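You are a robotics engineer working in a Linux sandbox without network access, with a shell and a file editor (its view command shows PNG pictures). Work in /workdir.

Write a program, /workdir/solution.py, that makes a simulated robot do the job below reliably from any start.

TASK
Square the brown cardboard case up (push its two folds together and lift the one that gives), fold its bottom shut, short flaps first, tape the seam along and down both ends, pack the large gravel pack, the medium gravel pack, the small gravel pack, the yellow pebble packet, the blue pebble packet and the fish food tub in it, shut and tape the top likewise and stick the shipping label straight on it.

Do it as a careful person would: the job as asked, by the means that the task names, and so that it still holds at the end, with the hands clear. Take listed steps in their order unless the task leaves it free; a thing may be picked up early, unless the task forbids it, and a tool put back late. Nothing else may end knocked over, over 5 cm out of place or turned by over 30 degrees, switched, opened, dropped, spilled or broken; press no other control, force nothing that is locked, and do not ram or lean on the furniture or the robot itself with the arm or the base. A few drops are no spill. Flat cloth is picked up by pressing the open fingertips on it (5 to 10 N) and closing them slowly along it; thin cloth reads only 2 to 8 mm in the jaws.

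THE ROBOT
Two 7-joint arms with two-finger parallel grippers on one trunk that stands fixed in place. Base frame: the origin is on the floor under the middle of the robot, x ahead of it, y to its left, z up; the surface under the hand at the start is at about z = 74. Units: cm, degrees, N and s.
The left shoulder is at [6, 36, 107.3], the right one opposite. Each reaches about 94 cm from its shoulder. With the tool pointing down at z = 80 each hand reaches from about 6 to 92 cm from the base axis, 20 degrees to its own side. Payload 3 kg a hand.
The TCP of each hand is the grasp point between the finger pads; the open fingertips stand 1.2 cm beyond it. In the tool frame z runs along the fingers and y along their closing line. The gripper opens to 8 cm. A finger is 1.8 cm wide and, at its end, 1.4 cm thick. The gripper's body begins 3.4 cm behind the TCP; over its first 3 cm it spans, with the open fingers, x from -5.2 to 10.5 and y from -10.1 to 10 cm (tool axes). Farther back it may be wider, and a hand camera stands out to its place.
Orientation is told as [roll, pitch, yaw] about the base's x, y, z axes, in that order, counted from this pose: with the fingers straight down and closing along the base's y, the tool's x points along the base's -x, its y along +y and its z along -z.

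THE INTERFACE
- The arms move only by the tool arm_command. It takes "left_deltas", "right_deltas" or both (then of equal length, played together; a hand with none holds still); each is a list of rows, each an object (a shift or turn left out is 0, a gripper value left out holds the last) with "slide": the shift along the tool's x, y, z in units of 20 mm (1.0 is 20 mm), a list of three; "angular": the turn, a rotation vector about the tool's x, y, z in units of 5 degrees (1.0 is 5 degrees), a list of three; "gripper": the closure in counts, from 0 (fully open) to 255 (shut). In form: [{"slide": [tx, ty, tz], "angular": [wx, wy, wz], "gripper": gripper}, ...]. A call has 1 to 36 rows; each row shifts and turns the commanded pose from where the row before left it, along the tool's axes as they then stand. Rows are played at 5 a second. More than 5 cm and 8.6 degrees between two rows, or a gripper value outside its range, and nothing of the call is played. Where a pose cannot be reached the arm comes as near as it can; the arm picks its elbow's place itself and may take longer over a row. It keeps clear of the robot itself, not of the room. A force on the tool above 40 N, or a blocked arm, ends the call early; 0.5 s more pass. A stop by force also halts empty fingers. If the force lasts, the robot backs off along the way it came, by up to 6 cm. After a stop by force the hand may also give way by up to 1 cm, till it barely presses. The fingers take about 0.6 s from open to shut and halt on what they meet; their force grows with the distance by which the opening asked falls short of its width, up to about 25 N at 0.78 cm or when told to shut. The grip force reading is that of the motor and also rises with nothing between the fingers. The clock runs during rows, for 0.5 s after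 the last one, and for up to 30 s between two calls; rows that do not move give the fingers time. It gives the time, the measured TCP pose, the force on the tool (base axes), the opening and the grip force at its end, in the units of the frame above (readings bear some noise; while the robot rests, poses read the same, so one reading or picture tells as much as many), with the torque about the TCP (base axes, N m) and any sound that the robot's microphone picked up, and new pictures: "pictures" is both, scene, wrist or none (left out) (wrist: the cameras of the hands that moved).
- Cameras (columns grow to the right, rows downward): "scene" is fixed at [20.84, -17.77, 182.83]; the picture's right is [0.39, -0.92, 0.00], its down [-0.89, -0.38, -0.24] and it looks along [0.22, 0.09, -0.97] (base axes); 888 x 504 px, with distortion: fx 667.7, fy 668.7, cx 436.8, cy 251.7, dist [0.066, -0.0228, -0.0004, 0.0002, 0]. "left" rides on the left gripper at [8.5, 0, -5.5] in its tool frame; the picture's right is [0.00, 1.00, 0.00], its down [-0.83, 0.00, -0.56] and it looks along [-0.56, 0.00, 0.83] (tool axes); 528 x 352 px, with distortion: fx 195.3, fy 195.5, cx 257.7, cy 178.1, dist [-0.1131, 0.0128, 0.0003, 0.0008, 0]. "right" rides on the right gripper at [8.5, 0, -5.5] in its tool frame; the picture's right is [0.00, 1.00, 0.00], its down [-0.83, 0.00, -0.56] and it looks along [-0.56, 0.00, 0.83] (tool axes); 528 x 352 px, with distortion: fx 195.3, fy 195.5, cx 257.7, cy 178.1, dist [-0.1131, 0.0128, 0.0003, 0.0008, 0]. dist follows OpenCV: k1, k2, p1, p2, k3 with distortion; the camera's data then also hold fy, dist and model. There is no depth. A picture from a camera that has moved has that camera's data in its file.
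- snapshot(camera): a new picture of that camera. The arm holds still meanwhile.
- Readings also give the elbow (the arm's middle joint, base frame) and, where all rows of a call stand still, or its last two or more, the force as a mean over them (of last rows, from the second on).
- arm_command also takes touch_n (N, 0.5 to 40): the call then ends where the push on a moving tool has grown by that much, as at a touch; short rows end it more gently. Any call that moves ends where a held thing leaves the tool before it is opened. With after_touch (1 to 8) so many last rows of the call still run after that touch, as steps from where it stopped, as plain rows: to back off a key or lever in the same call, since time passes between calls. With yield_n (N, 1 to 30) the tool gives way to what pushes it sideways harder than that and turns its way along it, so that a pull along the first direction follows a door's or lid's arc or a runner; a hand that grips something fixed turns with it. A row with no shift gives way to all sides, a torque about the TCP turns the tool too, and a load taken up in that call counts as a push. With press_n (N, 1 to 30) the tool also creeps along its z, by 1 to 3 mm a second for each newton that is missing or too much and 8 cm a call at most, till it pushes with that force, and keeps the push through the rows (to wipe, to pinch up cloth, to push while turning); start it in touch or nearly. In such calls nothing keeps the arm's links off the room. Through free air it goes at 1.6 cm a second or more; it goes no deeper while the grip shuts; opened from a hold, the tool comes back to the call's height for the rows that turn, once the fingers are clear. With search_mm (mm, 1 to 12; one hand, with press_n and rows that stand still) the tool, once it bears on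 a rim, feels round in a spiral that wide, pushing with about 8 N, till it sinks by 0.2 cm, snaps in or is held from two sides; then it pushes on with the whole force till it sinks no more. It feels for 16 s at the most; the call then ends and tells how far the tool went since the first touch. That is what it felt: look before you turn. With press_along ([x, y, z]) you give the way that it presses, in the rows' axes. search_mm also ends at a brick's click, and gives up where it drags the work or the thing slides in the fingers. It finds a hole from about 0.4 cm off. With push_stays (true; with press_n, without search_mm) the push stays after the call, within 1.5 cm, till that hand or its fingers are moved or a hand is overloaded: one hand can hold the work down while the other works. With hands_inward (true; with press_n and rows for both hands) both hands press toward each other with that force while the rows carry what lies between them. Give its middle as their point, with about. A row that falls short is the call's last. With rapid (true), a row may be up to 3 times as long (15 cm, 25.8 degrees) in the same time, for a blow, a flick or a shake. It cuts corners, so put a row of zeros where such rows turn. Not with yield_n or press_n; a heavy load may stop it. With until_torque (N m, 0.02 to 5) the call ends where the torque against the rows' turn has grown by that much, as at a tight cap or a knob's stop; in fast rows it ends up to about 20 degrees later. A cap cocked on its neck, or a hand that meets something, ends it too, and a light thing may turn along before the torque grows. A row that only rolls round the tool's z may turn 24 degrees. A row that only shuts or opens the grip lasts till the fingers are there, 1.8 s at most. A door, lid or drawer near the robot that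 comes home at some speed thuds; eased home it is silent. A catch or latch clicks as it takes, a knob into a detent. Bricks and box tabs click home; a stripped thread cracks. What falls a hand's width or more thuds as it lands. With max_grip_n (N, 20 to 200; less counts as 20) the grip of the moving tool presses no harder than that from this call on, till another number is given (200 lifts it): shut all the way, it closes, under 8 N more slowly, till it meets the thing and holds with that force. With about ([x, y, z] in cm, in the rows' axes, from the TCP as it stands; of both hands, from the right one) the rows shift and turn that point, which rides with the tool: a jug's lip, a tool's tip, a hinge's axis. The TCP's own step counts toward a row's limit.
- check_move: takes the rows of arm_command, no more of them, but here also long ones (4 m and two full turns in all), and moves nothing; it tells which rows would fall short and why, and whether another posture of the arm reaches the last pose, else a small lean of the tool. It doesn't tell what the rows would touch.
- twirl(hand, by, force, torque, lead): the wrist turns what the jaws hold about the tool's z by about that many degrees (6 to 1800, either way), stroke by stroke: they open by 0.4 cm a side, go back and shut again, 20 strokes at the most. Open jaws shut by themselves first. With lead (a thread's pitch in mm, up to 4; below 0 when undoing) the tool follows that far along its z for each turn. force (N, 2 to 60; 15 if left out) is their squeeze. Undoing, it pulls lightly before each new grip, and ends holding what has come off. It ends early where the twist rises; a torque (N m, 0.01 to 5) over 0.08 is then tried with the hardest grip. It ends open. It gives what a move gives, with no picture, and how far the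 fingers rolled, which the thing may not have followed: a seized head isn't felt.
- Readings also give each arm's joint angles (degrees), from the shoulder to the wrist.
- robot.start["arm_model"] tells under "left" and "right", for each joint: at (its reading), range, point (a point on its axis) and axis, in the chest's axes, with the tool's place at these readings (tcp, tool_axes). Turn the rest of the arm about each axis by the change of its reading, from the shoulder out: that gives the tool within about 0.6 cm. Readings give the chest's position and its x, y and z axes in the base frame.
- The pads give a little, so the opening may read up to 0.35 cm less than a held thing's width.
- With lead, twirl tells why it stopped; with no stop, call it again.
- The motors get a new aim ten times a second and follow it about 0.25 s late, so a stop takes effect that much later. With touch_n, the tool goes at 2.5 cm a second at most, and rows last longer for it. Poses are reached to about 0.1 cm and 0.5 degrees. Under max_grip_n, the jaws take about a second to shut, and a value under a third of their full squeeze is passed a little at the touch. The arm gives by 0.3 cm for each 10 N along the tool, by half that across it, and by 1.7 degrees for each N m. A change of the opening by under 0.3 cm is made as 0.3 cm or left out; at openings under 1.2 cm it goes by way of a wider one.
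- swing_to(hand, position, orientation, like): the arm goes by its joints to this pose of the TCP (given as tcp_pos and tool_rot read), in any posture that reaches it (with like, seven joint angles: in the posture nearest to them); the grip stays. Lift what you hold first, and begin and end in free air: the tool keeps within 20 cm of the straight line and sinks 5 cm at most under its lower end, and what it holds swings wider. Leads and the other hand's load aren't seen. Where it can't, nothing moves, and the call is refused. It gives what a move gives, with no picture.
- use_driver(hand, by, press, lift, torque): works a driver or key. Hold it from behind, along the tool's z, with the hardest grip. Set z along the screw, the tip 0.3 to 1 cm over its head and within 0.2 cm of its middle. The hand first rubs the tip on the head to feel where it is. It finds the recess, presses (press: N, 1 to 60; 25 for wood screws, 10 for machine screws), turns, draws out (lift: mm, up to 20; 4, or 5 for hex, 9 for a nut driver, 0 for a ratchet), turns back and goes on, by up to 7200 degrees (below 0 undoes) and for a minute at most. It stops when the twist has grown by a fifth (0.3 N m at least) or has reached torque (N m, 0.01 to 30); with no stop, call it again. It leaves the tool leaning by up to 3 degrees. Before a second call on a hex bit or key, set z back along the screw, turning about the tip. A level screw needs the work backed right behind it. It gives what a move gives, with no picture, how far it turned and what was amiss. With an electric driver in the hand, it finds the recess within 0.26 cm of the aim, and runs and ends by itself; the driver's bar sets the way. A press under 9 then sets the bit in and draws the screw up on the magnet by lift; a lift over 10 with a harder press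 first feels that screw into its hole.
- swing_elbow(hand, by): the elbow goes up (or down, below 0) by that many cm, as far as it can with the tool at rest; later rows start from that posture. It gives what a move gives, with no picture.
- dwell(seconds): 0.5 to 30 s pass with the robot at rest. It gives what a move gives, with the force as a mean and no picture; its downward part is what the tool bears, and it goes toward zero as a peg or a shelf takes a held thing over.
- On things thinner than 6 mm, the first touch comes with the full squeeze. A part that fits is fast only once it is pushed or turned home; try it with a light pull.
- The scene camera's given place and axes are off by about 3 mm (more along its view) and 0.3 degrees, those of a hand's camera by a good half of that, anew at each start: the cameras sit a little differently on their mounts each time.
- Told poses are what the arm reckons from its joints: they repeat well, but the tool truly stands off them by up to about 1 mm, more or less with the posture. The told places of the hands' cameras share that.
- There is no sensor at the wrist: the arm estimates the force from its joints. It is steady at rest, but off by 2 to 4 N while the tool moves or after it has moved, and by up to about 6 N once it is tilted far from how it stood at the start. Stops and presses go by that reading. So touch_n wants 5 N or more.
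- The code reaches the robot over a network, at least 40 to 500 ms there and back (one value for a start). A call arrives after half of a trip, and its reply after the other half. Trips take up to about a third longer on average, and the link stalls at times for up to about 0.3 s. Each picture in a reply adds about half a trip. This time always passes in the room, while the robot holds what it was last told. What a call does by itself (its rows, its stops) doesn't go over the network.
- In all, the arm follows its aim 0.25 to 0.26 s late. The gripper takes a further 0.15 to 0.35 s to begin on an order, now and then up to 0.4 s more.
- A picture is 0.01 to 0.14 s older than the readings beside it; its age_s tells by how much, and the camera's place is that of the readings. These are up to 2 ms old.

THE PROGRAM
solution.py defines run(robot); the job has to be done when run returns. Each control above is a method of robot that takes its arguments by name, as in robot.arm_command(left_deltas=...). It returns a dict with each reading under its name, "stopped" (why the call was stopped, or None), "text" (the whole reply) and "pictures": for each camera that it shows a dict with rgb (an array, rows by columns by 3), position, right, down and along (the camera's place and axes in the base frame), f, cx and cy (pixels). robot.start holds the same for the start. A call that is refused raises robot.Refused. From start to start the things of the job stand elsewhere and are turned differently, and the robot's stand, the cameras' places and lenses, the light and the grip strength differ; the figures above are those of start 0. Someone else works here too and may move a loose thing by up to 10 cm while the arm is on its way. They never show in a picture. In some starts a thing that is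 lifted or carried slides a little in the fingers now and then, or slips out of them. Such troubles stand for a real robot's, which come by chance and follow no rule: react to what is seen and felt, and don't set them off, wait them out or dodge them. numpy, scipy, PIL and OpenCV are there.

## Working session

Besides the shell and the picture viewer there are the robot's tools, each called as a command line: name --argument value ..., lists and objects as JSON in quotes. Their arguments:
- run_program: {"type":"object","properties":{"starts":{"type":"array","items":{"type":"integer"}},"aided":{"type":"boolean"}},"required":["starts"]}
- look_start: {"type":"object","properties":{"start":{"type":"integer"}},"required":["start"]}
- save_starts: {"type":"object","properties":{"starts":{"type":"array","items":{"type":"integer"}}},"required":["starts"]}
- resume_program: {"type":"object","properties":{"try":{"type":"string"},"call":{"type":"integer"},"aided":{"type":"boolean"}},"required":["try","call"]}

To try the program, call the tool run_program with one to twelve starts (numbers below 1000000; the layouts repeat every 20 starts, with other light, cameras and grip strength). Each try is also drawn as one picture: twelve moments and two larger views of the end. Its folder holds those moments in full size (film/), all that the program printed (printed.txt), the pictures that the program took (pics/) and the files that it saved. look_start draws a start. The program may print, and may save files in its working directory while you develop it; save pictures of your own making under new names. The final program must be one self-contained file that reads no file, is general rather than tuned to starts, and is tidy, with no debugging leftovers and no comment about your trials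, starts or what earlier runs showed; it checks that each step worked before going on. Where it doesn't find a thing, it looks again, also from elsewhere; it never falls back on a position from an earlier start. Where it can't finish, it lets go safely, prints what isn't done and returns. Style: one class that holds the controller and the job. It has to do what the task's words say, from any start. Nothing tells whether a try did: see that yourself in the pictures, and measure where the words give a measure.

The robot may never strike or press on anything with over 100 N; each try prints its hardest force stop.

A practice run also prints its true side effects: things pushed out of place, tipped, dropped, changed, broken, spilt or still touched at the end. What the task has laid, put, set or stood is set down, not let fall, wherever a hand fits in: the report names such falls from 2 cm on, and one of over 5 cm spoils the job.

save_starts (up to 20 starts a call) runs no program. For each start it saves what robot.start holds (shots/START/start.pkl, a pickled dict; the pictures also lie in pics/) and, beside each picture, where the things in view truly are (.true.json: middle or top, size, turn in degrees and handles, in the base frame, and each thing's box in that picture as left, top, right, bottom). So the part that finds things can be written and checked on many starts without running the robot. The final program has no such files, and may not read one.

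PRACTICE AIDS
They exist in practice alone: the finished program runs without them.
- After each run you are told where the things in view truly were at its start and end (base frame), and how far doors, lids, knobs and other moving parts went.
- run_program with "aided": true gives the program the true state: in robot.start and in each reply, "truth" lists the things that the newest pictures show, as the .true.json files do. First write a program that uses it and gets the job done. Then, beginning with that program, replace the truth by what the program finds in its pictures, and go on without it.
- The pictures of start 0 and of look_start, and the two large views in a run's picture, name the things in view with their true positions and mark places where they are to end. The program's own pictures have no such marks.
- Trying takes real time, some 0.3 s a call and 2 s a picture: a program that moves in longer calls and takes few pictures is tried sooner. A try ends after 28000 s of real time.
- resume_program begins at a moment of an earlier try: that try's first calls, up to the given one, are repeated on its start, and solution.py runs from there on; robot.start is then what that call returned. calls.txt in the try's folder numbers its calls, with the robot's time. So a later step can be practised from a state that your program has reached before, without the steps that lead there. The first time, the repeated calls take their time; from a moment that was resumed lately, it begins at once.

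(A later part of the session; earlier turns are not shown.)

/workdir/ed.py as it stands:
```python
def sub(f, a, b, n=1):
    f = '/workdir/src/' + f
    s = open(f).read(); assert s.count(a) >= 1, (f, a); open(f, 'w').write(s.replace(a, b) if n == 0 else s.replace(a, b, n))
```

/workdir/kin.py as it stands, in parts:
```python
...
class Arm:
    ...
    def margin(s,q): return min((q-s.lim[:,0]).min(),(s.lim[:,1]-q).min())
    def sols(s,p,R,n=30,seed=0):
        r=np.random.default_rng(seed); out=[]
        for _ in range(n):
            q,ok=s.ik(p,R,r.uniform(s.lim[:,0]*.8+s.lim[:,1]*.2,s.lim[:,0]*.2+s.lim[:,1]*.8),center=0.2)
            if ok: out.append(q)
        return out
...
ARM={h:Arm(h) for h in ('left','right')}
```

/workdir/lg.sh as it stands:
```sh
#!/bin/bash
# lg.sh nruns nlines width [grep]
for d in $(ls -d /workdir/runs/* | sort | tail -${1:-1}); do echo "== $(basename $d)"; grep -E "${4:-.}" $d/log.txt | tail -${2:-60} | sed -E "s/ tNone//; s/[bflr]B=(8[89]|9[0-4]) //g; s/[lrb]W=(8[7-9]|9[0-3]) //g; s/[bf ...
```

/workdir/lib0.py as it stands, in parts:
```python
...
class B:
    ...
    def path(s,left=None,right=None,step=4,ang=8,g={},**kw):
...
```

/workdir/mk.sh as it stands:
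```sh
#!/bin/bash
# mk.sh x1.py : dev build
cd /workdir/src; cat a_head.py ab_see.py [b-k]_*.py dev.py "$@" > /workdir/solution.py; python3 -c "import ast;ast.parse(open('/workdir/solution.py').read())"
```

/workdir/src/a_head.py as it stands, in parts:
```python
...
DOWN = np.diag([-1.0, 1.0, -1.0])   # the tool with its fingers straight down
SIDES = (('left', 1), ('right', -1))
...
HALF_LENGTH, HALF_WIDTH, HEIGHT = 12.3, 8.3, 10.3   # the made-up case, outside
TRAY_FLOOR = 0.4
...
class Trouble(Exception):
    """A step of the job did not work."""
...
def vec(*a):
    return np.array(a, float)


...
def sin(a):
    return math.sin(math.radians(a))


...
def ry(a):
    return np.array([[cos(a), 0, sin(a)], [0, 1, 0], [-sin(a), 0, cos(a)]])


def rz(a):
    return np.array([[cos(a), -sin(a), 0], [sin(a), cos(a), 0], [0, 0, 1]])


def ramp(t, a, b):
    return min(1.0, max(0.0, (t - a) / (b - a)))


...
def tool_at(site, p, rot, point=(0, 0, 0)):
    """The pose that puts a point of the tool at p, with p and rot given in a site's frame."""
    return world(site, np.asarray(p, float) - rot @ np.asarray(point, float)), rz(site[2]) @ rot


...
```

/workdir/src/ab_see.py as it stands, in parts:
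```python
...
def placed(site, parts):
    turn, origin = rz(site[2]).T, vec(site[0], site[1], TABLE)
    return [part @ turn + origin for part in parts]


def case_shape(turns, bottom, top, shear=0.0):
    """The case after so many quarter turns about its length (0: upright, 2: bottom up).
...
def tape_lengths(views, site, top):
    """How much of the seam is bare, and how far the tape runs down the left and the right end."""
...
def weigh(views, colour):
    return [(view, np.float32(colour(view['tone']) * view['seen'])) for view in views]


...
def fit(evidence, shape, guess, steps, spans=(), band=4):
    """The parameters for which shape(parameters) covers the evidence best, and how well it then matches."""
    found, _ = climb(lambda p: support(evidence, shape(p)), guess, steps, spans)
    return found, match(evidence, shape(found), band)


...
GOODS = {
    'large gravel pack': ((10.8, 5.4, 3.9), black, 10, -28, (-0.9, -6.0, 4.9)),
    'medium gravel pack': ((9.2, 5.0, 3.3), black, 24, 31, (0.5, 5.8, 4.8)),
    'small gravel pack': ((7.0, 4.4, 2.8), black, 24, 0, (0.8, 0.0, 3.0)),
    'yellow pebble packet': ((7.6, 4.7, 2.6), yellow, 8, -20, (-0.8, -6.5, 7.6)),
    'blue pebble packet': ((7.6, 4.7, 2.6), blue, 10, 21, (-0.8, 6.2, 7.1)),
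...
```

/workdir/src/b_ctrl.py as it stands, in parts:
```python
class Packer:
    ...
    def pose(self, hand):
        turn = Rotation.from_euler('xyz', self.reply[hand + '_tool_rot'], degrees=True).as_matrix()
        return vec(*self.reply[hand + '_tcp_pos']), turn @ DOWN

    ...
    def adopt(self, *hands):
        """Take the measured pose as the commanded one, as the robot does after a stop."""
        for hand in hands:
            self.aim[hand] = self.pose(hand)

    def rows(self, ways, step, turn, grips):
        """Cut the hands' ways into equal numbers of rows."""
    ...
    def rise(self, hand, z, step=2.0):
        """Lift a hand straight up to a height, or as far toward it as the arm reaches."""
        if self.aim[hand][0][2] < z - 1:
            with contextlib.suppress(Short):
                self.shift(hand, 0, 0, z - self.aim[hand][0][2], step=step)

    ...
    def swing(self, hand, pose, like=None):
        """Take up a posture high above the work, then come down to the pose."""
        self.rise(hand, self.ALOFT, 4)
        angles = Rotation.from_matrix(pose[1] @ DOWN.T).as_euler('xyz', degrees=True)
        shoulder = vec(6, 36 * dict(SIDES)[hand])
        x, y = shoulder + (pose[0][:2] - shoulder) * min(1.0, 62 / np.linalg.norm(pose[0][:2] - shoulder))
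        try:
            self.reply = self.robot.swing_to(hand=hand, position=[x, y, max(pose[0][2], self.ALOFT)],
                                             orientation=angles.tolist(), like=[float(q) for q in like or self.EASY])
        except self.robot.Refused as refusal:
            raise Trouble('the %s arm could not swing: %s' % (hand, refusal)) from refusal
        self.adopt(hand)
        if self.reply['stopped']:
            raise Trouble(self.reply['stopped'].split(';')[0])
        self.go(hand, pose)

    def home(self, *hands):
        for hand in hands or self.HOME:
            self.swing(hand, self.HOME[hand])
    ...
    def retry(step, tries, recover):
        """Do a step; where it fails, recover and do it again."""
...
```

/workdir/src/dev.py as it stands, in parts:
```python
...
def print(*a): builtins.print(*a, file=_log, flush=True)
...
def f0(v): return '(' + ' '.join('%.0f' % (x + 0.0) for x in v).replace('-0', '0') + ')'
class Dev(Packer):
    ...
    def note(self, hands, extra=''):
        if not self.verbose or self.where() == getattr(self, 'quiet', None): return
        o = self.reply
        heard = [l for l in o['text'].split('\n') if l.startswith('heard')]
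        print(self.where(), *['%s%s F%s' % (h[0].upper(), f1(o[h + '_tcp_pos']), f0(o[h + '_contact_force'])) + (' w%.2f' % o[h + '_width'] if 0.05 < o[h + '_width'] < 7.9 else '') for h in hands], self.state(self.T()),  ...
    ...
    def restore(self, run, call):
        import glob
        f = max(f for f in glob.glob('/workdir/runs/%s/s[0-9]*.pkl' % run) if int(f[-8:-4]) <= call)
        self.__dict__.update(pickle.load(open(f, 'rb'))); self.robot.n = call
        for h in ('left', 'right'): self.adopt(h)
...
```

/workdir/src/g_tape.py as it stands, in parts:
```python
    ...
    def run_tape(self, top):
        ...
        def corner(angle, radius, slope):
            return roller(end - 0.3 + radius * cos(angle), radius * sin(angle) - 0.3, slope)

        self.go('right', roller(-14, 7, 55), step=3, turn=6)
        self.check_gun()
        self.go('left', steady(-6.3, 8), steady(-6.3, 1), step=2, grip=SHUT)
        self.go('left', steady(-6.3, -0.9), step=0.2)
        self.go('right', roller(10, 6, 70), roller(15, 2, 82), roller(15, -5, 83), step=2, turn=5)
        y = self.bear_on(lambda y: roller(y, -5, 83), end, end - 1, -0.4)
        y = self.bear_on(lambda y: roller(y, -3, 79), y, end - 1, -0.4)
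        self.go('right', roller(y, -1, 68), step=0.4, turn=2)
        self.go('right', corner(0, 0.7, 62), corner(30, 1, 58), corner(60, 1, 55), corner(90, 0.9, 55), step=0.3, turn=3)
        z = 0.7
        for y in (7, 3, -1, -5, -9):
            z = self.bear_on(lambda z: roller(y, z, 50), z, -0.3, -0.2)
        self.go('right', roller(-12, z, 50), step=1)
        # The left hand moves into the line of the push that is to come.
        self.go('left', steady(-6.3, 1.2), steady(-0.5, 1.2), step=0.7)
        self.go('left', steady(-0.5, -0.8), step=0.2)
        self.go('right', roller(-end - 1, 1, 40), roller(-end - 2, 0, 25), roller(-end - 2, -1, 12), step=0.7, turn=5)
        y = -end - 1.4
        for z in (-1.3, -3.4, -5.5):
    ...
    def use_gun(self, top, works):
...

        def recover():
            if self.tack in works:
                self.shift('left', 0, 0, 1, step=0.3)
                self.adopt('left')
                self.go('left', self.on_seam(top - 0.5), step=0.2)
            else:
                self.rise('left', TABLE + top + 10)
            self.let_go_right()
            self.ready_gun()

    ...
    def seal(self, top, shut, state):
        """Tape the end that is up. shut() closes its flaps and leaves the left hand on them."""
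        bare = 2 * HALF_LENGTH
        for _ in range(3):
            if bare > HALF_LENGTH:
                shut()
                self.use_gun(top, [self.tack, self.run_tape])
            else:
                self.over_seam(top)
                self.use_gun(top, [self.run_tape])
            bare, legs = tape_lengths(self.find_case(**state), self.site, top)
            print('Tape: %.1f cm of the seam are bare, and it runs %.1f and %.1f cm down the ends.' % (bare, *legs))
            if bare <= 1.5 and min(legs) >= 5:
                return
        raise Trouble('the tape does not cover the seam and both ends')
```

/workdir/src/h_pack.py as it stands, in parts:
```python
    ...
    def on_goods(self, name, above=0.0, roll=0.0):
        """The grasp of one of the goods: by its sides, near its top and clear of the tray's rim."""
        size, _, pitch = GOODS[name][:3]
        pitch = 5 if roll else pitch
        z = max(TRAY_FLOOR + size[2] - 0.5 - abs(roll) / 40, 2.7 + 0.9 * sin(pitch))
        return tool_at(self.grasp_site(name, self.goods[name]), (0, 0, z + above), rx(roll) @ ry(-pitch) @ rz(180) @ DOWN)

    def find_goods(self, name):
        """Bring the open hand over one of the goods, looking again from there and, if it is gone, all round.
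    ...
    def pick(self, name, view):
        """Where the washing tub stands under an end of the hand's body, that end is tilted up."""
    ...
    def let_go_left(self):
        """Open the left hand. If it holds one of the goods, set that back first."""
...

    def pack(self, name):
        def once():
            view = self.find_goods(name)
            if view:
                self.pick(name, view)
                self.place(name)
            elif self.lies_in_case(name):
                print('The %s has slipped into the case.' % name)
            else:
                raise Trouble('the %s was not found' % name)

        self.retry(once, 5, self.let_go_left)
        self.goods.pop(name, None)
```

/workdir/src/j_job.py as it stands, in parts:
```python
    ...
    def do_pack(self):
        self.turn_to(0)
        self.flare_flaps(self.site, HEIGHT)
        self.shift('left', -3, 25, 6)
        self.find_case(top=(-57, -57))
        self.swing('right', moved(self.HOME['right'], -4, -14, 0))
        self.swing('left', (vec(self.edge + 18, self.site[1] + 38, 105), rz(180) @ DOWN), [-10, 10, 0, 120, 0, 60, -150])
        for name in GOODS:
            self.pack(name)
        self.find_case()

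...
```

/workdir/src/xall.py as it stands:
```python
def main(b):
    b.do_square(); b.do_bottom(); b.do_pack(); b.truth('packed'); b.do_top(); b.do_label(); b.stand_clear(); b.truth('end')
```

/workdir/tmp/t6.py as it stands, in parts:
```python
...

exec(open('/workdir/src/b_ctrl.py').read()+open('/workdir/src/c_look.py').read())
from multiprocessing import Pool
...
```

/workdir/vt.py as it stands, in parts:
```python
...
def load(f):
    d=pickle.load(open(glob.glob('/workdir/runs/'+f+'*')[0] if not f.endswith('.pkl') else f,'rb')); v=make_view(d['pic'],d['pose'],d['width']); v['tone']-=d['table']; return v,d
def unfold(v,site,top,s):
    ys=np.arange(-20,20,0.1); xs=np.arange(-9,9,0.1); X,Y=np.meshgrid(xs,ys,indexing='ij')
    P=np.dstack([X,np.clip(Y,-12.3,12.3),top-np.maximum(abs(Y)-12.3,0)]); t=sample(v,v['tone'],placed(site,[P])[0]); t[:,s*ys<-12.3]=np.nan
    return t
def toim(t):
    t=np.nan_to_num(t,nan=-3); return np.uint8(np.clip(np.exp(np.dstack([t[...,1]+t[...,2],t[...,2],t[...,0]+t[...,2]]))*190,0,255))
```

```bash
cd /workdir; tail -8 runs/104_start0/calls.txt | tr '\n' ';'; tail -5 runs/104_start0/log.txt | cut -c1-160; cat kin.py | head -60; ls runs/104_start7/v*find_case* | tail -6; cat > src/x18.py <<'E'
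def main(b):
    b.restore('104_start0', 211); b.verbose = True
    print(b.reply['left_joint angles'], b.reply['left_tcp_pos'], b.reply['left_tool_rot'], b.reply['right_joint angles'], b.reply['right_tcp_pos'], b.reply['right_tool_rot'])
E
```

```text
212 430.6 s arm_command;213 432.0 s arm_command;214 433.6 s arm_command;215 435.4 s arm_command;216 437.8 s arm_command;217 438.0 s snapshot;218 438.2 s snapshot;219 438.3 s snapshot;Tape: 0.0 cm of the seam are bare, and it runs 6.5 and 5.8 cm down the ends.
c206 case(47.9 -31.6 0.5 1.4)  err(-0.1 -0.3 0.1) q0.78 fB=90 fT=1 lB=90 lW=88 rB=90
confirm  flat 0.6/0.71 tape 0.6/0.34
ABORT the left arm could not swing: it found no way there; nothing moved ['do_pack:1365', 'turn_to:1353', 'find_case:1459', 'find_case:674', 'find:1487', 'find:
  truth abort t=438 bT=1 fT=1 rB=90 rW=88
import numpy as np, pickle, math
from scipy.spatial.transform import Rotation as Rot
_d=pickle.load(open('/workdir/shots/0/start.pkl','rb'))
class Arm:
    def __init__(s,h):
        m=_d['arm_model'][h]; s.at=np.array(m['at']); s.lim=np.array(m['range']); s.P=np.array(m['point'])+[0,0,107.29]
        s.A=np.array(m['axis']); s.A/=np.linalg.norm(s.A,axis=1)[:,None]; s.t=np.array(m['tcp'])+[0,0,107.29]; s.T=np.array(m['tool_axes']).T
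        s.Kx=[np.array([[0,-a[2],a[1]],[a[2],0,-a[0]],[-a[1],a[0],0]]) for a in s.A]
    def fk(s,q):
        R=np.eye(3); t=np.zeros(3); P=np.zeros((7,3)); A=np.zeros((7,3)); d=np.radians(q-s.at)
        for i in range(7):
            P[i]=R@s.P[i]+t; A[i]=R@s.A[i]; K=s.Kx[i]
            Ri=np.eye(3)+math.sin(d[i])*K+(1-math.cos(d[i]))*K@K
            t=t+R@(s.P[i]-Ri@s.P[i]); R=R@Ri
        return R@s.t+t,R@s.T,P,A
    def ik(s,p,R,q,it=60,center=0.0):
        q=np.array(q,float); mid=s.lim.mean(1); half=(s.lim[:,1]-s.lim[:,0])/2
        for k in range(it):
            p0,R0,P,A=s.fk(q); e=np.r_[(p-p0)/30,Rot.from_matrix(R@R0.T).as_rotvec()]
            n=np.linalg.norm(e)
            if n<2e-3 and (k>3 or not center): return q,True
            J=np.vstack([np.cross(A,p0-P).T/30,A.T]); Ji=J.T@np.linalg.inv(J@J.T+1e-3*np.eye(6))
            dq=Ji@(e*min(1,0.4/n))
            if center and k<it-15:
                u=(q-mid)/half; dq+=(np.eye(7)-Ji@J)@(-center*u**7)
            q=np.clip(q+np.degrees(dq),s.lim[:,0],s.lim[:,1])
        return q,n<5e-3
    def margin(s,q): return min((q-s.lim[:,0]).min(),(s.lim[:,1]-q).min())
    def sols(s,p,R,n=30,seed=0):
        r=np.random.default_rng(seed); out=[]
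        for _ in range(n):
            q,ok=s.ik(p,R,r.uniform(s.lim[:,0]*.8+s.lim[:,1]*.2,s.lim[:,0]*.2+s.lim[:,1]*.8),center=0.2)
            if ok: out.append(q)
        return out
    def track(s,poses,q,center=0.3):
        Q=[]
        for p,R in poses:
            q1,ok=s.ik(p,R,q,it=40,center=center)
            if not ok or (Q and np.abs(q1-q).max()>35): return Q,False
            q=q1; Q.append(q)
        return Q,True
ARM={h:Arm(h) for h in ('left','right')}
runs/104_start7/v45_find_case_left.pkl
runs/104_start7/v46_find_case_right.pkl
runs/104_start7/v51_find_case_left.pkl
runs/104_start7/v52_find_case_right.pkl
runs/104_start7/v56_find_case_left.pkl
runs/104_start7/v57_find_case_right.pkl
```

```bash
cd /workdir; cat > src/x18.py <<'E'
def main(b):
    b.restore('104_start0', 216); b.verbose = True
    print(b.reply['left_joint angles'], b.reply['left_tcp_pos'], b.reply['left_tool_rot'], b.reply['right_joint angles'], b.reply['right_tcp_pos'], b.reply['right_tool_rot'], b.bench)
    for pos, like in (([45.9, -6, 118], b.EASY), ([45.9, -6, 118], None), ([44, 4, 118], b.EASY), ([45.9, -6, 118], b.EASY)):
        try:
            k = {'like': [float(x) for x in like]} if like else {}
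            b.reply = b.robot.swing_to(hand='left', position=pos, orientation=[0, 0, 0], **k); print(pos, like, b.reply['left_joint angles'])
        except b.robot.Refused as e: print(pos, like, e)
E
./mk.sh x18.py; cat > tmp/t20.py <<'E'
import sys; sys.path.insert(0,'/workdir')
from vt import *
ims=[]
for a,b in (('104_start7/v51','104_start7/v52'),('104_start7/v56','104_start7/v57')):
    V=[load(a),load(b)]; T={**V[0][1]['truth'],**V[1][1]['truth']}
    views=[v for v,_ in V]; d=V[0][1]
    site,q=fit(weigh(views,card),lambda p:placed(p,case_shape(**d['case'],shear=p[3])),vec(*d['site'],0),(1.5,1.5,4,4),band=9)
    print(site,tape_lengths(views,site[:3],HEIGHT))
    ims.append(np.hstack([toim(unfold(v,site[:3],HEIGHT,s)) for v,s in zip(views,(1,-1))]))
cv2.imwrite('tmp/a.png',cv2.resize(np.vstack(ims),None,fx=1.6,fy=1.6))
E
python3 tmp/t20.py
```

```text
[ 47.94 -21.95   1.49   2.02] (np.float64(0.0), [np.float64(7.0), np.float64(7.0)])
[ 47.87 -22.32   1.79   2.02] (np.float64(0.0), [np.float64(7.0), np.float64(7.0)])
```

resume_program --try "104_start0" --call 216 --aided true

```text
start 0: the program ran to its end; ended at 446 s after 4 calls; force stops 0; side effects: none; picture: runs/105_start0/film.png
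truly, at the start (base frame, cm): large gravel pack middle [37.7, 2.0, 76.3], turned -92.0 degrees; brown cardboard case inside top [44.5, -20.0, 82.3], turned -90.0 degrees; medium gravel pack middle [46.0, 2.0, 76.0], turned -89.0 degrees; small gravel pack middle [54.3, 2.0, 75.8], turned -86.0 degrees; yellow pebble packet middle [37.7, 12.7, 75.7], turned -88.0 degrees; blue pebble packet middle [46.0, 12.7, 75.7], turned -93.0 degrees; fish food tub middle [54.3, 12.7, 76.3], turned -90.0 degrees; shipping label middle [66.5, -55.0, 81.5], turned -90.0 degrees; brown cardboard case back wall middle [49.0, -36.0, 75.0], turned to 178.0 degrees (shut 90.0, open 0.0); brown cardboard case back bottom flap middle [40.0, -36.0, 75.0], turned to 0.0 degrees (shut 90.0, open 0.0); brown cardboard case back top flap middle [58.0, -36.0, 75.0], turned to 0.0 degrees (shut 90.0, open 0.0); order tray middle [46.0, 6.5, 74.6], turned -90.0 degrees; brown cardboard case front bottom flap middle [40.0, -20.0, 74.1], turned to 0.0 degrees (shut 90.0, open 0.0); brown cardboard case front top flap middle [58.0, -20.0, 74.1], turned to 0.0 degrees (shut 90.0, open 0.0); brown cardboard case left bottom flap middle [40.3, -16.0, 74.8], turned to 0.0 degrees (shut 90.0, open 0.0); brown cardboard case left wall middle [49.0, -16.0, 74.8], turned to 2.0 degrees (shut 90.0, open 0.0)
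truly, at the end (base frame, cm): brown cardboard case middle [56.2, -31.2, 79.1], turned -90.0 degrees; large gravel pack middle [37.7, 2.0, 76.3], turned -92.0 degrees; brown cardboard case inside top [48.1, -31.2, 74.7], turned -90.0 degrees; medium gravel pack middle [45.9, 2.6, 76.0], turned -87.0 degrees; small gravel pack middle [54.3, 2.0, 75.8], turned -86.0 degrees; yellow pebble packet middle [37.7, 12.7, 75.7], turned -88.0 degrees; blue pebble packet middle [46.0, 12.7, 75.7], turned -93.0 degrees; fish food tub middle [54.3, 12.7, 76.3], turned -90.0 degrees; shipping label middle [66.5, -55.0, 81.5], turned -90.0 degrees; brown cardboard case right top flap middle [48.1, -43.6, 87.9], turned to -0.0 degrees (shut 90.0, open 0.0); brown cardboard case right wall middle [48.1, -43.6, 79.2], turned to 88.4 degrees (shut 90.0, open 0.0); brown cardboard case front top flap middle [56.2, -31.2, 88.2], turned to 0.8 degrees (shut 90.0, open 0.0); brown cardboard case back top flap middle [40.0, -31.6, 88.2], turned to 1.0 degrees (shut 90.0, open 0.0); blue tape gun middle [49.3, -67.1, 76.9], turned 9.0 degrees; brown cardboard case right bottom flap middle [48.0, -39.5, 74.5], turned to 90.0 degrees (shut 90.0, open 0.0); label feeder middle [70.0, -55.0, 77.7], turned -90.0 degrees
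truly, parts that move: brown cardboard case back wall turns from 90 (shut) to 0 (open) degrees: 178 at the start, 46.3 to 178 on the way, 91.6 at the end; brown cardboard case back bottom flap turns from 90 (shut) to 0 (open) degrees: 0 at the start, 0 to 90.3 on the way, 89.8 at the end; brown cardboard case back top flap turns from 90 (shut) to 0 (open) degrees: 0 at the start, -0.3 to 1.9 on the way, 1 at the end; brown cardboard case front bottom flap turns from 90 (shut) to 0 (open) degrees: 0 at the start, 0 to 90.3 on the way, 90.3 at the end; brown cardboard case front top flap turns from 90 (shut) to 0 (open) degrees: 0 at the start, 0 to 2.7 on the way, 0.8 at the end; brown cardboard case left bottom flap turns from 90 (shut) to 0 (open) degrees: 0 at the start, 0 to 147.7 on the way, 90 at the end; brown cardboard case left wall turns from 90 (shut) to 0 (open) degrees: 2 at the start, 2 to 133.7 on the way, 88.4 at the end; brown cardboard case left top flap turns from 90 (shut) to 0 (open) degrees: 0 at the start, 0 to 0 on the way, 0 at the end
```

```bash
cd /workdir; ./lg.sh 1 50 300
```

```text
== 105_start0
[71.8, 27.9, -53.7, 91.4, 81.0, 97.1, 29.4] [53.1, -11.13, 115.8] [-48.3, 45.2, -0.1] [6.3, 40.2, -45.8, 91.5, 41.6, 122.9, -26.7] [53.08, -51.22, 98.44] [47.9, 44.8, 0.0] (np.float64(48.0), np.float64(-31.223432360152295), 0)
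[45.9, -6, 118] [0, -15, 0, 135, 0, 60, 0] [47.1, 3.0, -0.6, 98.8, 0.0, 78.1, 46.4]
[45.9, -6, 118] None [47.1, 3.0, -0.7, 98.8, 0.1, 78.2, 46.4]
[44, 4, 118] [0, -15, 0, 135, 0, 60, 0] [8.4, -13.6, 28.5, 115.7, 6.8, 76.3, 34.5]
[45.9, -6, 118] [0, -15, 0, 135, 0, 60, 0] [29.5, 3.0, 17.3, 99.0, -0.7, 78.1, 46.9]
confirm 
```

View /workdir/tmp/a.png

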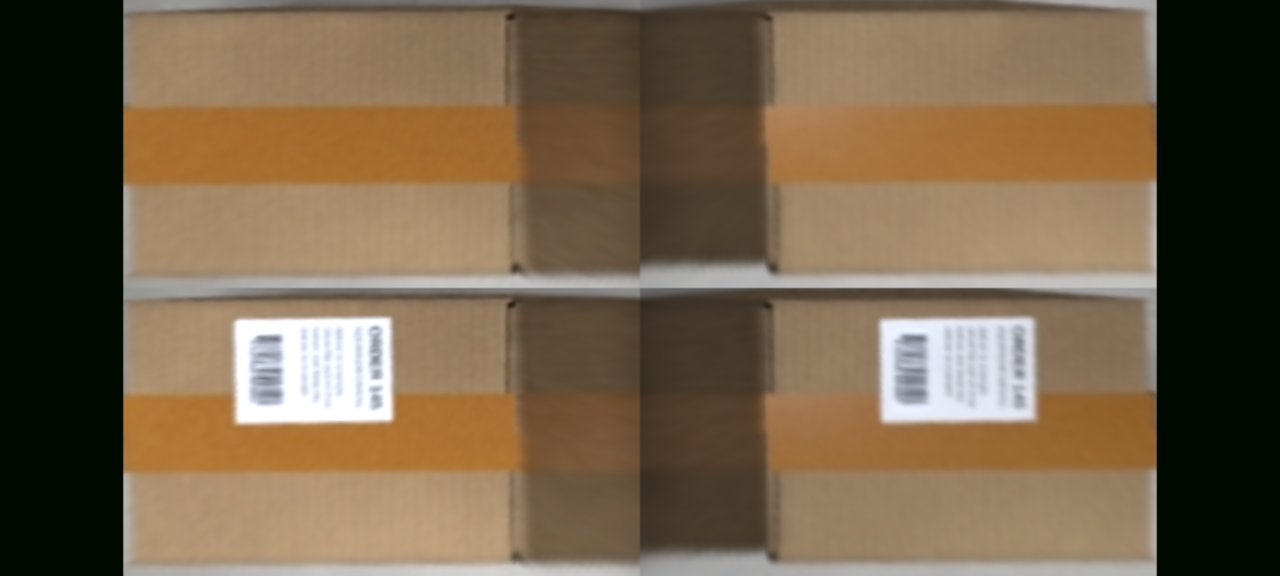

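```bash
cd /workdir; sed -i "s#(('104_start7/v51','104_start7/v52'),('104_start7/v56','104_start7/v57'))#(('104_start7/v45','104_start7/v46'),)#" tmp/t20.py; python3 tmp/t20.py; cat > tmp/t21.py <<'E'
import sys; sys.path.insert(0,'/workdir')
from vt import *
from kin import ARM
A=ARM['left']
for xy in ((34.7,30.5),(31,31),(36,21),(41.4,21),(44,31),(51.4,30.6),(68.5,33.7),(49.7,4.6)):
    s=''
    for yaw in (-20,0,15,30,45,70,90):
        m=[]
        for up in (0,14,22):
            p,R=tool_at((*xy,yaw),(0,0,3.7+up),ry(-15)@rz(180)@DOWN)
            S=A.sols(p,R,n=8); m.append(max([A.margin(q) for q in S] or [-1]))
        s+=' | %d: %s'%(yaw,' '.join('%.0f'%x for x in m))
    print(xy,s)
E
python3 tmp/t21.py
```

```text
[ 47.93 -21.98   1.8    1.98] (np.float64(2.0), [np.float64(7.0), np.float64(7.0)])
(34.7, 30.5)  | -20: 18 -1 2 | 0: 15 -1 2 | 15: 19 -1 2 | 30: 19 -1 5 | 45: 17 2 7 | 70: 11 3 8 | 90: 12 6 11
(31, 31)  | -20: 7 -1 -1 | 0: 10 -1 -1 | 15: 12 -1 -1 | 30: 14 -1 -1 | 45: 11 -1 2 | 70: 6 -1 3 | 90: 7 0 6
(36, 21)  | -20: 24 5 7 | 0: 24 6 7 | 15: 25 7 9 | 30: 17 10 10 | 45: 17 12 12 | 70: 18 13 16 | 90: 20 17 20
(41.4, 21)  | -20: 29 14 13 | 0: 29 12 14 | 15: 24 12 16 | 30: 23 14 17 | 45: 24 15 19 | 70: 25 19 23 | 90: 27 23 26
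(44, 31)  | -20: 31 14 16 | 0: 28 14 15 | 15: 26 14 15 | 30: 24 14 18 | 45: 23 14 18 | 70: 24 17 21 | 90: 26 20 24
(51.4, 30.6)  | -20: 33 26 28 | 0: 34 26 27 | 15: 34 25 26 | 30: 34 29 27 | 45: 34 24 28 | 70: 36 28 32 | 90: 39 32 36
(68.5, 33.7)  | -20: 49 44 45 | 0: 48 56 49 | 15: 50 57 57 | 30: 54 58 59 | 45: 59 60 61 | 70: 60 63 66 | 90: 58 67 70
(49.7, 4.6)  | -20: 46 38 37 | 0: 47 40 39 | 15: 48 42 42 | 30: 50 44 45 | 45: 51 47 49 | 70: 53 52 54 | 90: 55 56 58
```

View /workdir/tmp/a.png

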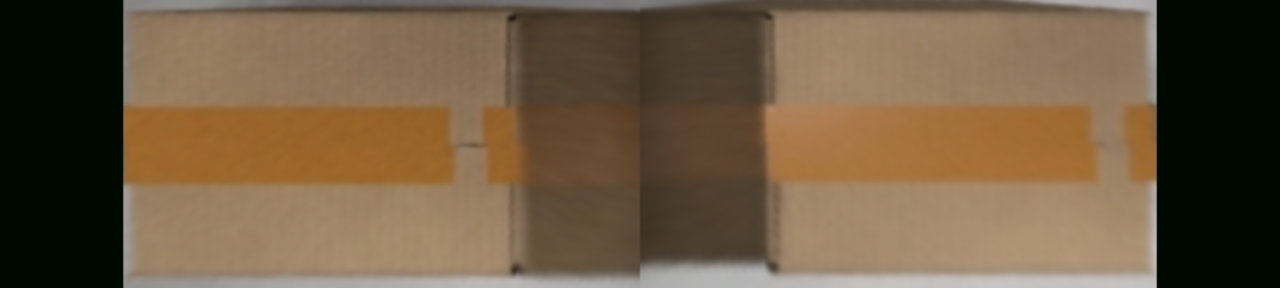

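```bash
cd /workdir; cat > tmp/e1.py <<'E'
from ed import sub
sub('b_ctrl.py', '''        """Take up a posture high above the work, then come down to the pose."""
        self.rise(hand, self.ALOFT, 4)
        angles = Rotation.from_matrix(pose[1] @ DOWN.T).as_euler('xyz', degrees=True)
        shoulder = vec(6, 36 * dict(SIDES)[hand])
        x, y = shoulder + (pose[0][:2] - shoulder) * min(1.0, 62 / np.linalg.norm(pose[0][:2] - shoulder))
        try:
            self.reply = self.robot.swing_to(hand=hand, position=[x, y, max(pose[0][2], self.ALOFT)],
                                             orientation=angles.tolist(), like=[float(q) for q in like or self.EASY])
        except self.robot.Refused as refusal:
            raise Trouble('the %s arm could not swing: %s' % (hand, refusal)) from refusal
        self.adopt(hand)
        if self.reply['stopped']:
            raise Trouble(self.reply['stopped'].split(';')[0])
        self.go(hand, pose)
''', '''        """Take up a posture high above the work, then come down to the pose.
        Where the arm finds no way there, it swings to a place farther to its own side."""
        self.rise(hand, self.ALOFT, 4)
        angles = Rotation.from_matrix(pose[1] @ DOWN.T).as_euler('xyz', degrees=True).tolist()
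        side = dict(SIDES)[hand]
        shoulder = vec(6, 36 * side)
        x, y = shoulder + (pose[0][:2] - shoulder) * min(1.0, 62 / np.linalg.norm(pose[0][:2] - shoulder))
        for aside in (0, 4, 10, 18):
            with contextlib.suppress(self.robot.Refused):
                self.reply = self.robot.swing_to(hand=hand, position=[x, y + aside * side, max(pose[0][2], self.ALOFT)],
                                                 orientation=angles, like=[float(q) for q in like or self.EASY])
                self.adopt(hand)
                if self.reply['stopped']:
                    raise Trouble(self.reply['stopped'].split(';')[0])
                break
        self.go(hand, pose)
''')
sub('h_pack.py', '''        """The grasp of one of the goods: by its sides, near its top and clear of the tray's rim."""
        size, _, pitch = GOODS[name][:3]
        pitch = 5 if roll else pitch
        z = max(TRAY_FLOOR + size[2] - 0.5 - abs(roll) / 40, 2.7 + 0.9 * sin(pitch))
''', '''        """The grasp of one of the goods: by its sides, near its top and clear of the tray's rim.
        Higher up the hand leans outward, which keeps the wrist away from the shoulder."""
        size, _, pitch = GOODS[name][:3]
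        pitch = 5 if roll else pitch
        z = max(TRAY_FLOOR + size[2] - 0.5 - abs(roll) / 40, 2.7 + 0.9 * sin(pitch))
        pitch -= (pitch + 8) * ramp(above, 6.5, 14)
''')
sub('h_pack.py', '''    def pack(self, name):
''', '''    def face_tray(self):
        self.swing('left', (vec(self.edge + 18, self.site[1] + 38, 105), rz(180) @ DOWN), [-10, 10, 0, 120, 0, 60, -150])

    def pack(self, name):
''')
sub('h_pack.py', '''        self.retry(once, 5, self.let_go_left)
''', '''        def recover():
            self.let_go_left()
            self.face_tray()

        self.retry(once, 6, recover)
''')
sub('j_job.py', """        self.swing('left', (vec(self.edge + 18, self.site[1] + 38, 105), rz(180) @ DOWN), [-10, 10, 0, 120, 0, 60, -150])
""", """        self.face_tray()
""")
sub('g_tape.py', "corner(90, 0.9, 55), step=0.3, turn=3)\n        z = 0.7\n        for y in (7, 3, -1, -5, -9):", "corner(90, 0.85, 55), step=0.3, turn=3)\n        z = 0.55\n        for y in (10.5, 9, 7, 3, -1, -5, -9):")
sub('g_tape.py', "if bare <= 1.5 and", "if bare <= 0.5 and")
E
python3 -c "exec(open('tmp/e1.py').read())"; ls runs/104_start3/s02*; cat > src/x18.py <<'E'
def main(b):
    b.restore('104_start3', 259); b.verbose = True; b.show = ('medium',)
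    n = 'medium gravel pack'; v = b.find_goods(n); print(b.reply['left_joint angles'])
    go = b.go
    def slow(hand, *poses, **k):
        if b.held:
            for r in b.rows({hand: list(poses)}, k['step'], 8, {})[hand]:
                b.reply = b.robot.arm_command(left_deltas=[r]); b.note(('left',), '%s g%.1f %s' % (b.reply['stopped'], b.reply['left_grip_force'], f0(b.reply['left_joint angles'])))
        else: return go(hand, *poses, **k)
    b.go = slow; b.pick(n, v)
E
./mk.sh x18.py; grep "large err" runs/104_start3/log.txt
```

```text
runs/104_start3/s0213.pkl
runs/104_start3/s0240.pkl
runs/104_start3/s0246.pkl
runs/104_start3/s0260.pkl
c260 large err(0.0 -0.0 1.5) in(-1.0 -7.8 2.6) t0
```

```bash
cd /workdir; sed -i 's/259/260/' src/x18.py; ./mk.sh x18.py
```

```text
(no output)
```

resume_program --try "104_start3" --call 260 --aided true

```text
start 3: the program ran to its end; ended at 560 s after 11 calls; force stops 0; side effects: none; picture: runs/106_start3/film.png
truly, at the start (base frame, cm): brown cardboard case middle [45.9, -18.8, 74.1], turned -81.0 degrees; large gravel pack middle [38.3, 20.7, 76.3], turned -180.0 degrees; brown cardboard case inside top [41.5, -19.5, 82.3], turned -81.0 degrees; medium gravel pack middle [38.7, 12.4, 76.0], turned -177.0 degrees; small gravel pack middle [39.0, 4.1, 75.8], turned -174.0 degrees; yellow pebble packet middle [49.0, 21.2, 75.7], turned -176.0 degrees; blue pebble packet middle [49.3, 12.9, 75.7], turned 179.0 degrees; fish food tub middle [49.7, 4.6, 76.3], turned -178.0 degrees; shipping label middle [66.9, -50.0, 81.5], turned -90.0 degrees; brown cardboard case back top flap middle [57.3, -33.2, 75.0], turned to 0.0 degrees (shut 90.0, open 0.0); brown cardboard case back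 wall middle [48.3, -34.6, 75.0], turned to 178.0 degrees (shut 90.0, open 0.0); order tray middle [43.2, 12.6, 74.6], turned -178.0 degrees; label feeder middle [70.4, -50.0, 77.7], turned -90.0 degrees; brown cardboard case back bottom flap middle [39.4, -36.0, 75.0], turned to 0.0 degrees (shut 90.0, open 0.0); brown cardboard case front top flap middle [54.8, -17.4, 74.1], turned to 0.0 degrees (shut 90.0, open 0.0); brown cardboard case left wall middle [45.3, -14.8, 74.8], turned to 2.0 degrees (shut 90.0, open 0.0)
truly, at the end (base frame, cm): brown cardboard case middle [55.7, -26.1, 79.1], turned -89.0 degrees; large gravel pack middle [46.7, -34.5, 76.6], turned -180.0 degrees; brown cardboard case inside top [47.6, -26.2, 74.7], turned -89.0 degrees; medium gravel pack middle [39.0, 12.1, 76.0], turned -175.0 degrees; small gravel pack middle [39.0, 4.1, 75.8], turned -174.0 degrees; yellow pebble packet middle [49.0, 21.2, 75.7], turned -176.0 degrees; blue pebble packet middle [49.3, 12.9, 75.7], turned 179.0 degrees; fish food tub middle [49.7, 4.6, 76.3], turned -178.0 degrees; shipping label middle [66.9, -50.0, 81.5], turned -90.0 degrees; order tray middle [43.2, 12.6, 74.6], turned -178.0 degrees; brown cardboard case left top flap middle [47.2, -10.8, 86.0], turned to -57.3 degrees (shut 90.0, open 0.0); brown cardboard case left wall middle [47.3, -14.2, 79.1], turned to 88.7 degrees (shut 90.0, open 0.0); brown cardboard case left bottom flap middle [47.5, -18.3, 74.5], turned to 90.0 degrees (shut 90.0, open 0.0); brown cardboard case back wall middle [39.4, -26.7, 79.1], turned to 91.3 degrees (shut 90.0, open 0.0); brown cardboard case back top flap middle [36.0, -26.8, 86.3], turned to -58.2 degrees (shut 90.0, open 0.0); brown cardboard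 case back bottom flap middle [43.5, -26.7, 74.2], turned to 90.1 degrees (shut 90.0, open 0.0)
truly, parts that move: brown cardboard case back top flap turns from 90 (shut) to 0 (open) degrees: 0 at the start, -99.9 to 1.3 on the way, -58.2 at the end; brown cardboard case back wall turns from 90 (shut) to 0 (open) degrees: 178 at the start, 46.4 to 178 on the way, 91.3 at the end; brown cardboard case back bottom flap turns from 90 (shut) to 0 (open) degrees: 0 at the start, 0 to 90.3 on the way, 90.1 at the end; brown cardboard case front top flap turns from 90 (shut) to 0 (open) degrees: 0 at the start, -99.1 to 3.1 on the way, -57.6 at the end; brown cardboard case left wall turns from 90 (shut) to 0 (open) degrees: 2 at the start, 2 to 133.6 on the way, 88.7 at the end; brown cardboard case left top flap turns from 90 (shut) to 0 (open) degrees: 0 at the start, -98.2 to 0 on the way, -57.3 at the end; brown cardboard case left bottom flap turns from 90 (shut) to 0 (open) degrees: 0 at the start, 0 to 148.6 on the way, 90 at the end; brown cardboard case front bottom flap turns from 90 (shut) to 0 (open) degrees: 0 at the start, 0 to 90.4 on the way, 90.3 at the end
```

```bash
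cd /workdir; ./lg.sh 1 50 200 | sed -E 's/[bflr]T=-5[678] //g'
```

```text
== 106_start3
find_good:1152 L(38.5 12.3 91.0) F(0 0 1) medium(38.7 12.4 76.0) y-177 t0 
[-72.2, 19.9, 103.7, 150.3, -21.7, 43.3, -126.4]
slow:1587 L(38.6 12.3 81.5) F(2 -1 0) w6.80 medium(38.7 12.4 76.0) y-177 t0 
slow:1587 L(38.6 12.3 77.0) F(2 -1 0) w6.80 medium(38.7 12.4 76.0) y-177 t0 
pick:1191 L(38.6 12.3 77.0) F(2 -1 0) w4.90 medium(38.7 12.3 76.0) y-177 t0 
slow:1586 L(38.6 12.4 78.0) F(2 -1 -3) w4.90 medium(38.7 12.3 77.0) y-177 t0 None g28.0 (-88 -31 132 161 -10 -18 -114)
slow:1586 L(38.6 12.3 79.0) F(2 -1 -2) w4.90 medium(38.7 12.3 78.0) y-177 t0 None g28.5 (-85 -29 130 161 -10 -16 -114)
slow:1586 L(38.6 12.3 80.7) F(1 0 0) w4.91 medium(39.0 12.1 76.0) y-175 t0 None g0.1 (-81 -26 125 163 -10 -13 -116)
slow:1586 L(38.6 12.3 81.0) F(2 -1 0) w0.97 medium(39.0 12.1 76.0) y-175 t0 stopped in row 1 (left hand): the held thing left the tool; the commanded pose is now the measured one g0.1 (-
slow:1586 L(38.6 12.3 82.5) F(1 -1 0) medium(39.0 12.1 76.0) y-175 t0 None g14.6 (-73 -23 117 164 -10 -10 -118)
confirm  medi 0.2/0.63
```

```bash
cd /workdir; ./mk.sh xall.py
```

```text
(no output)
```

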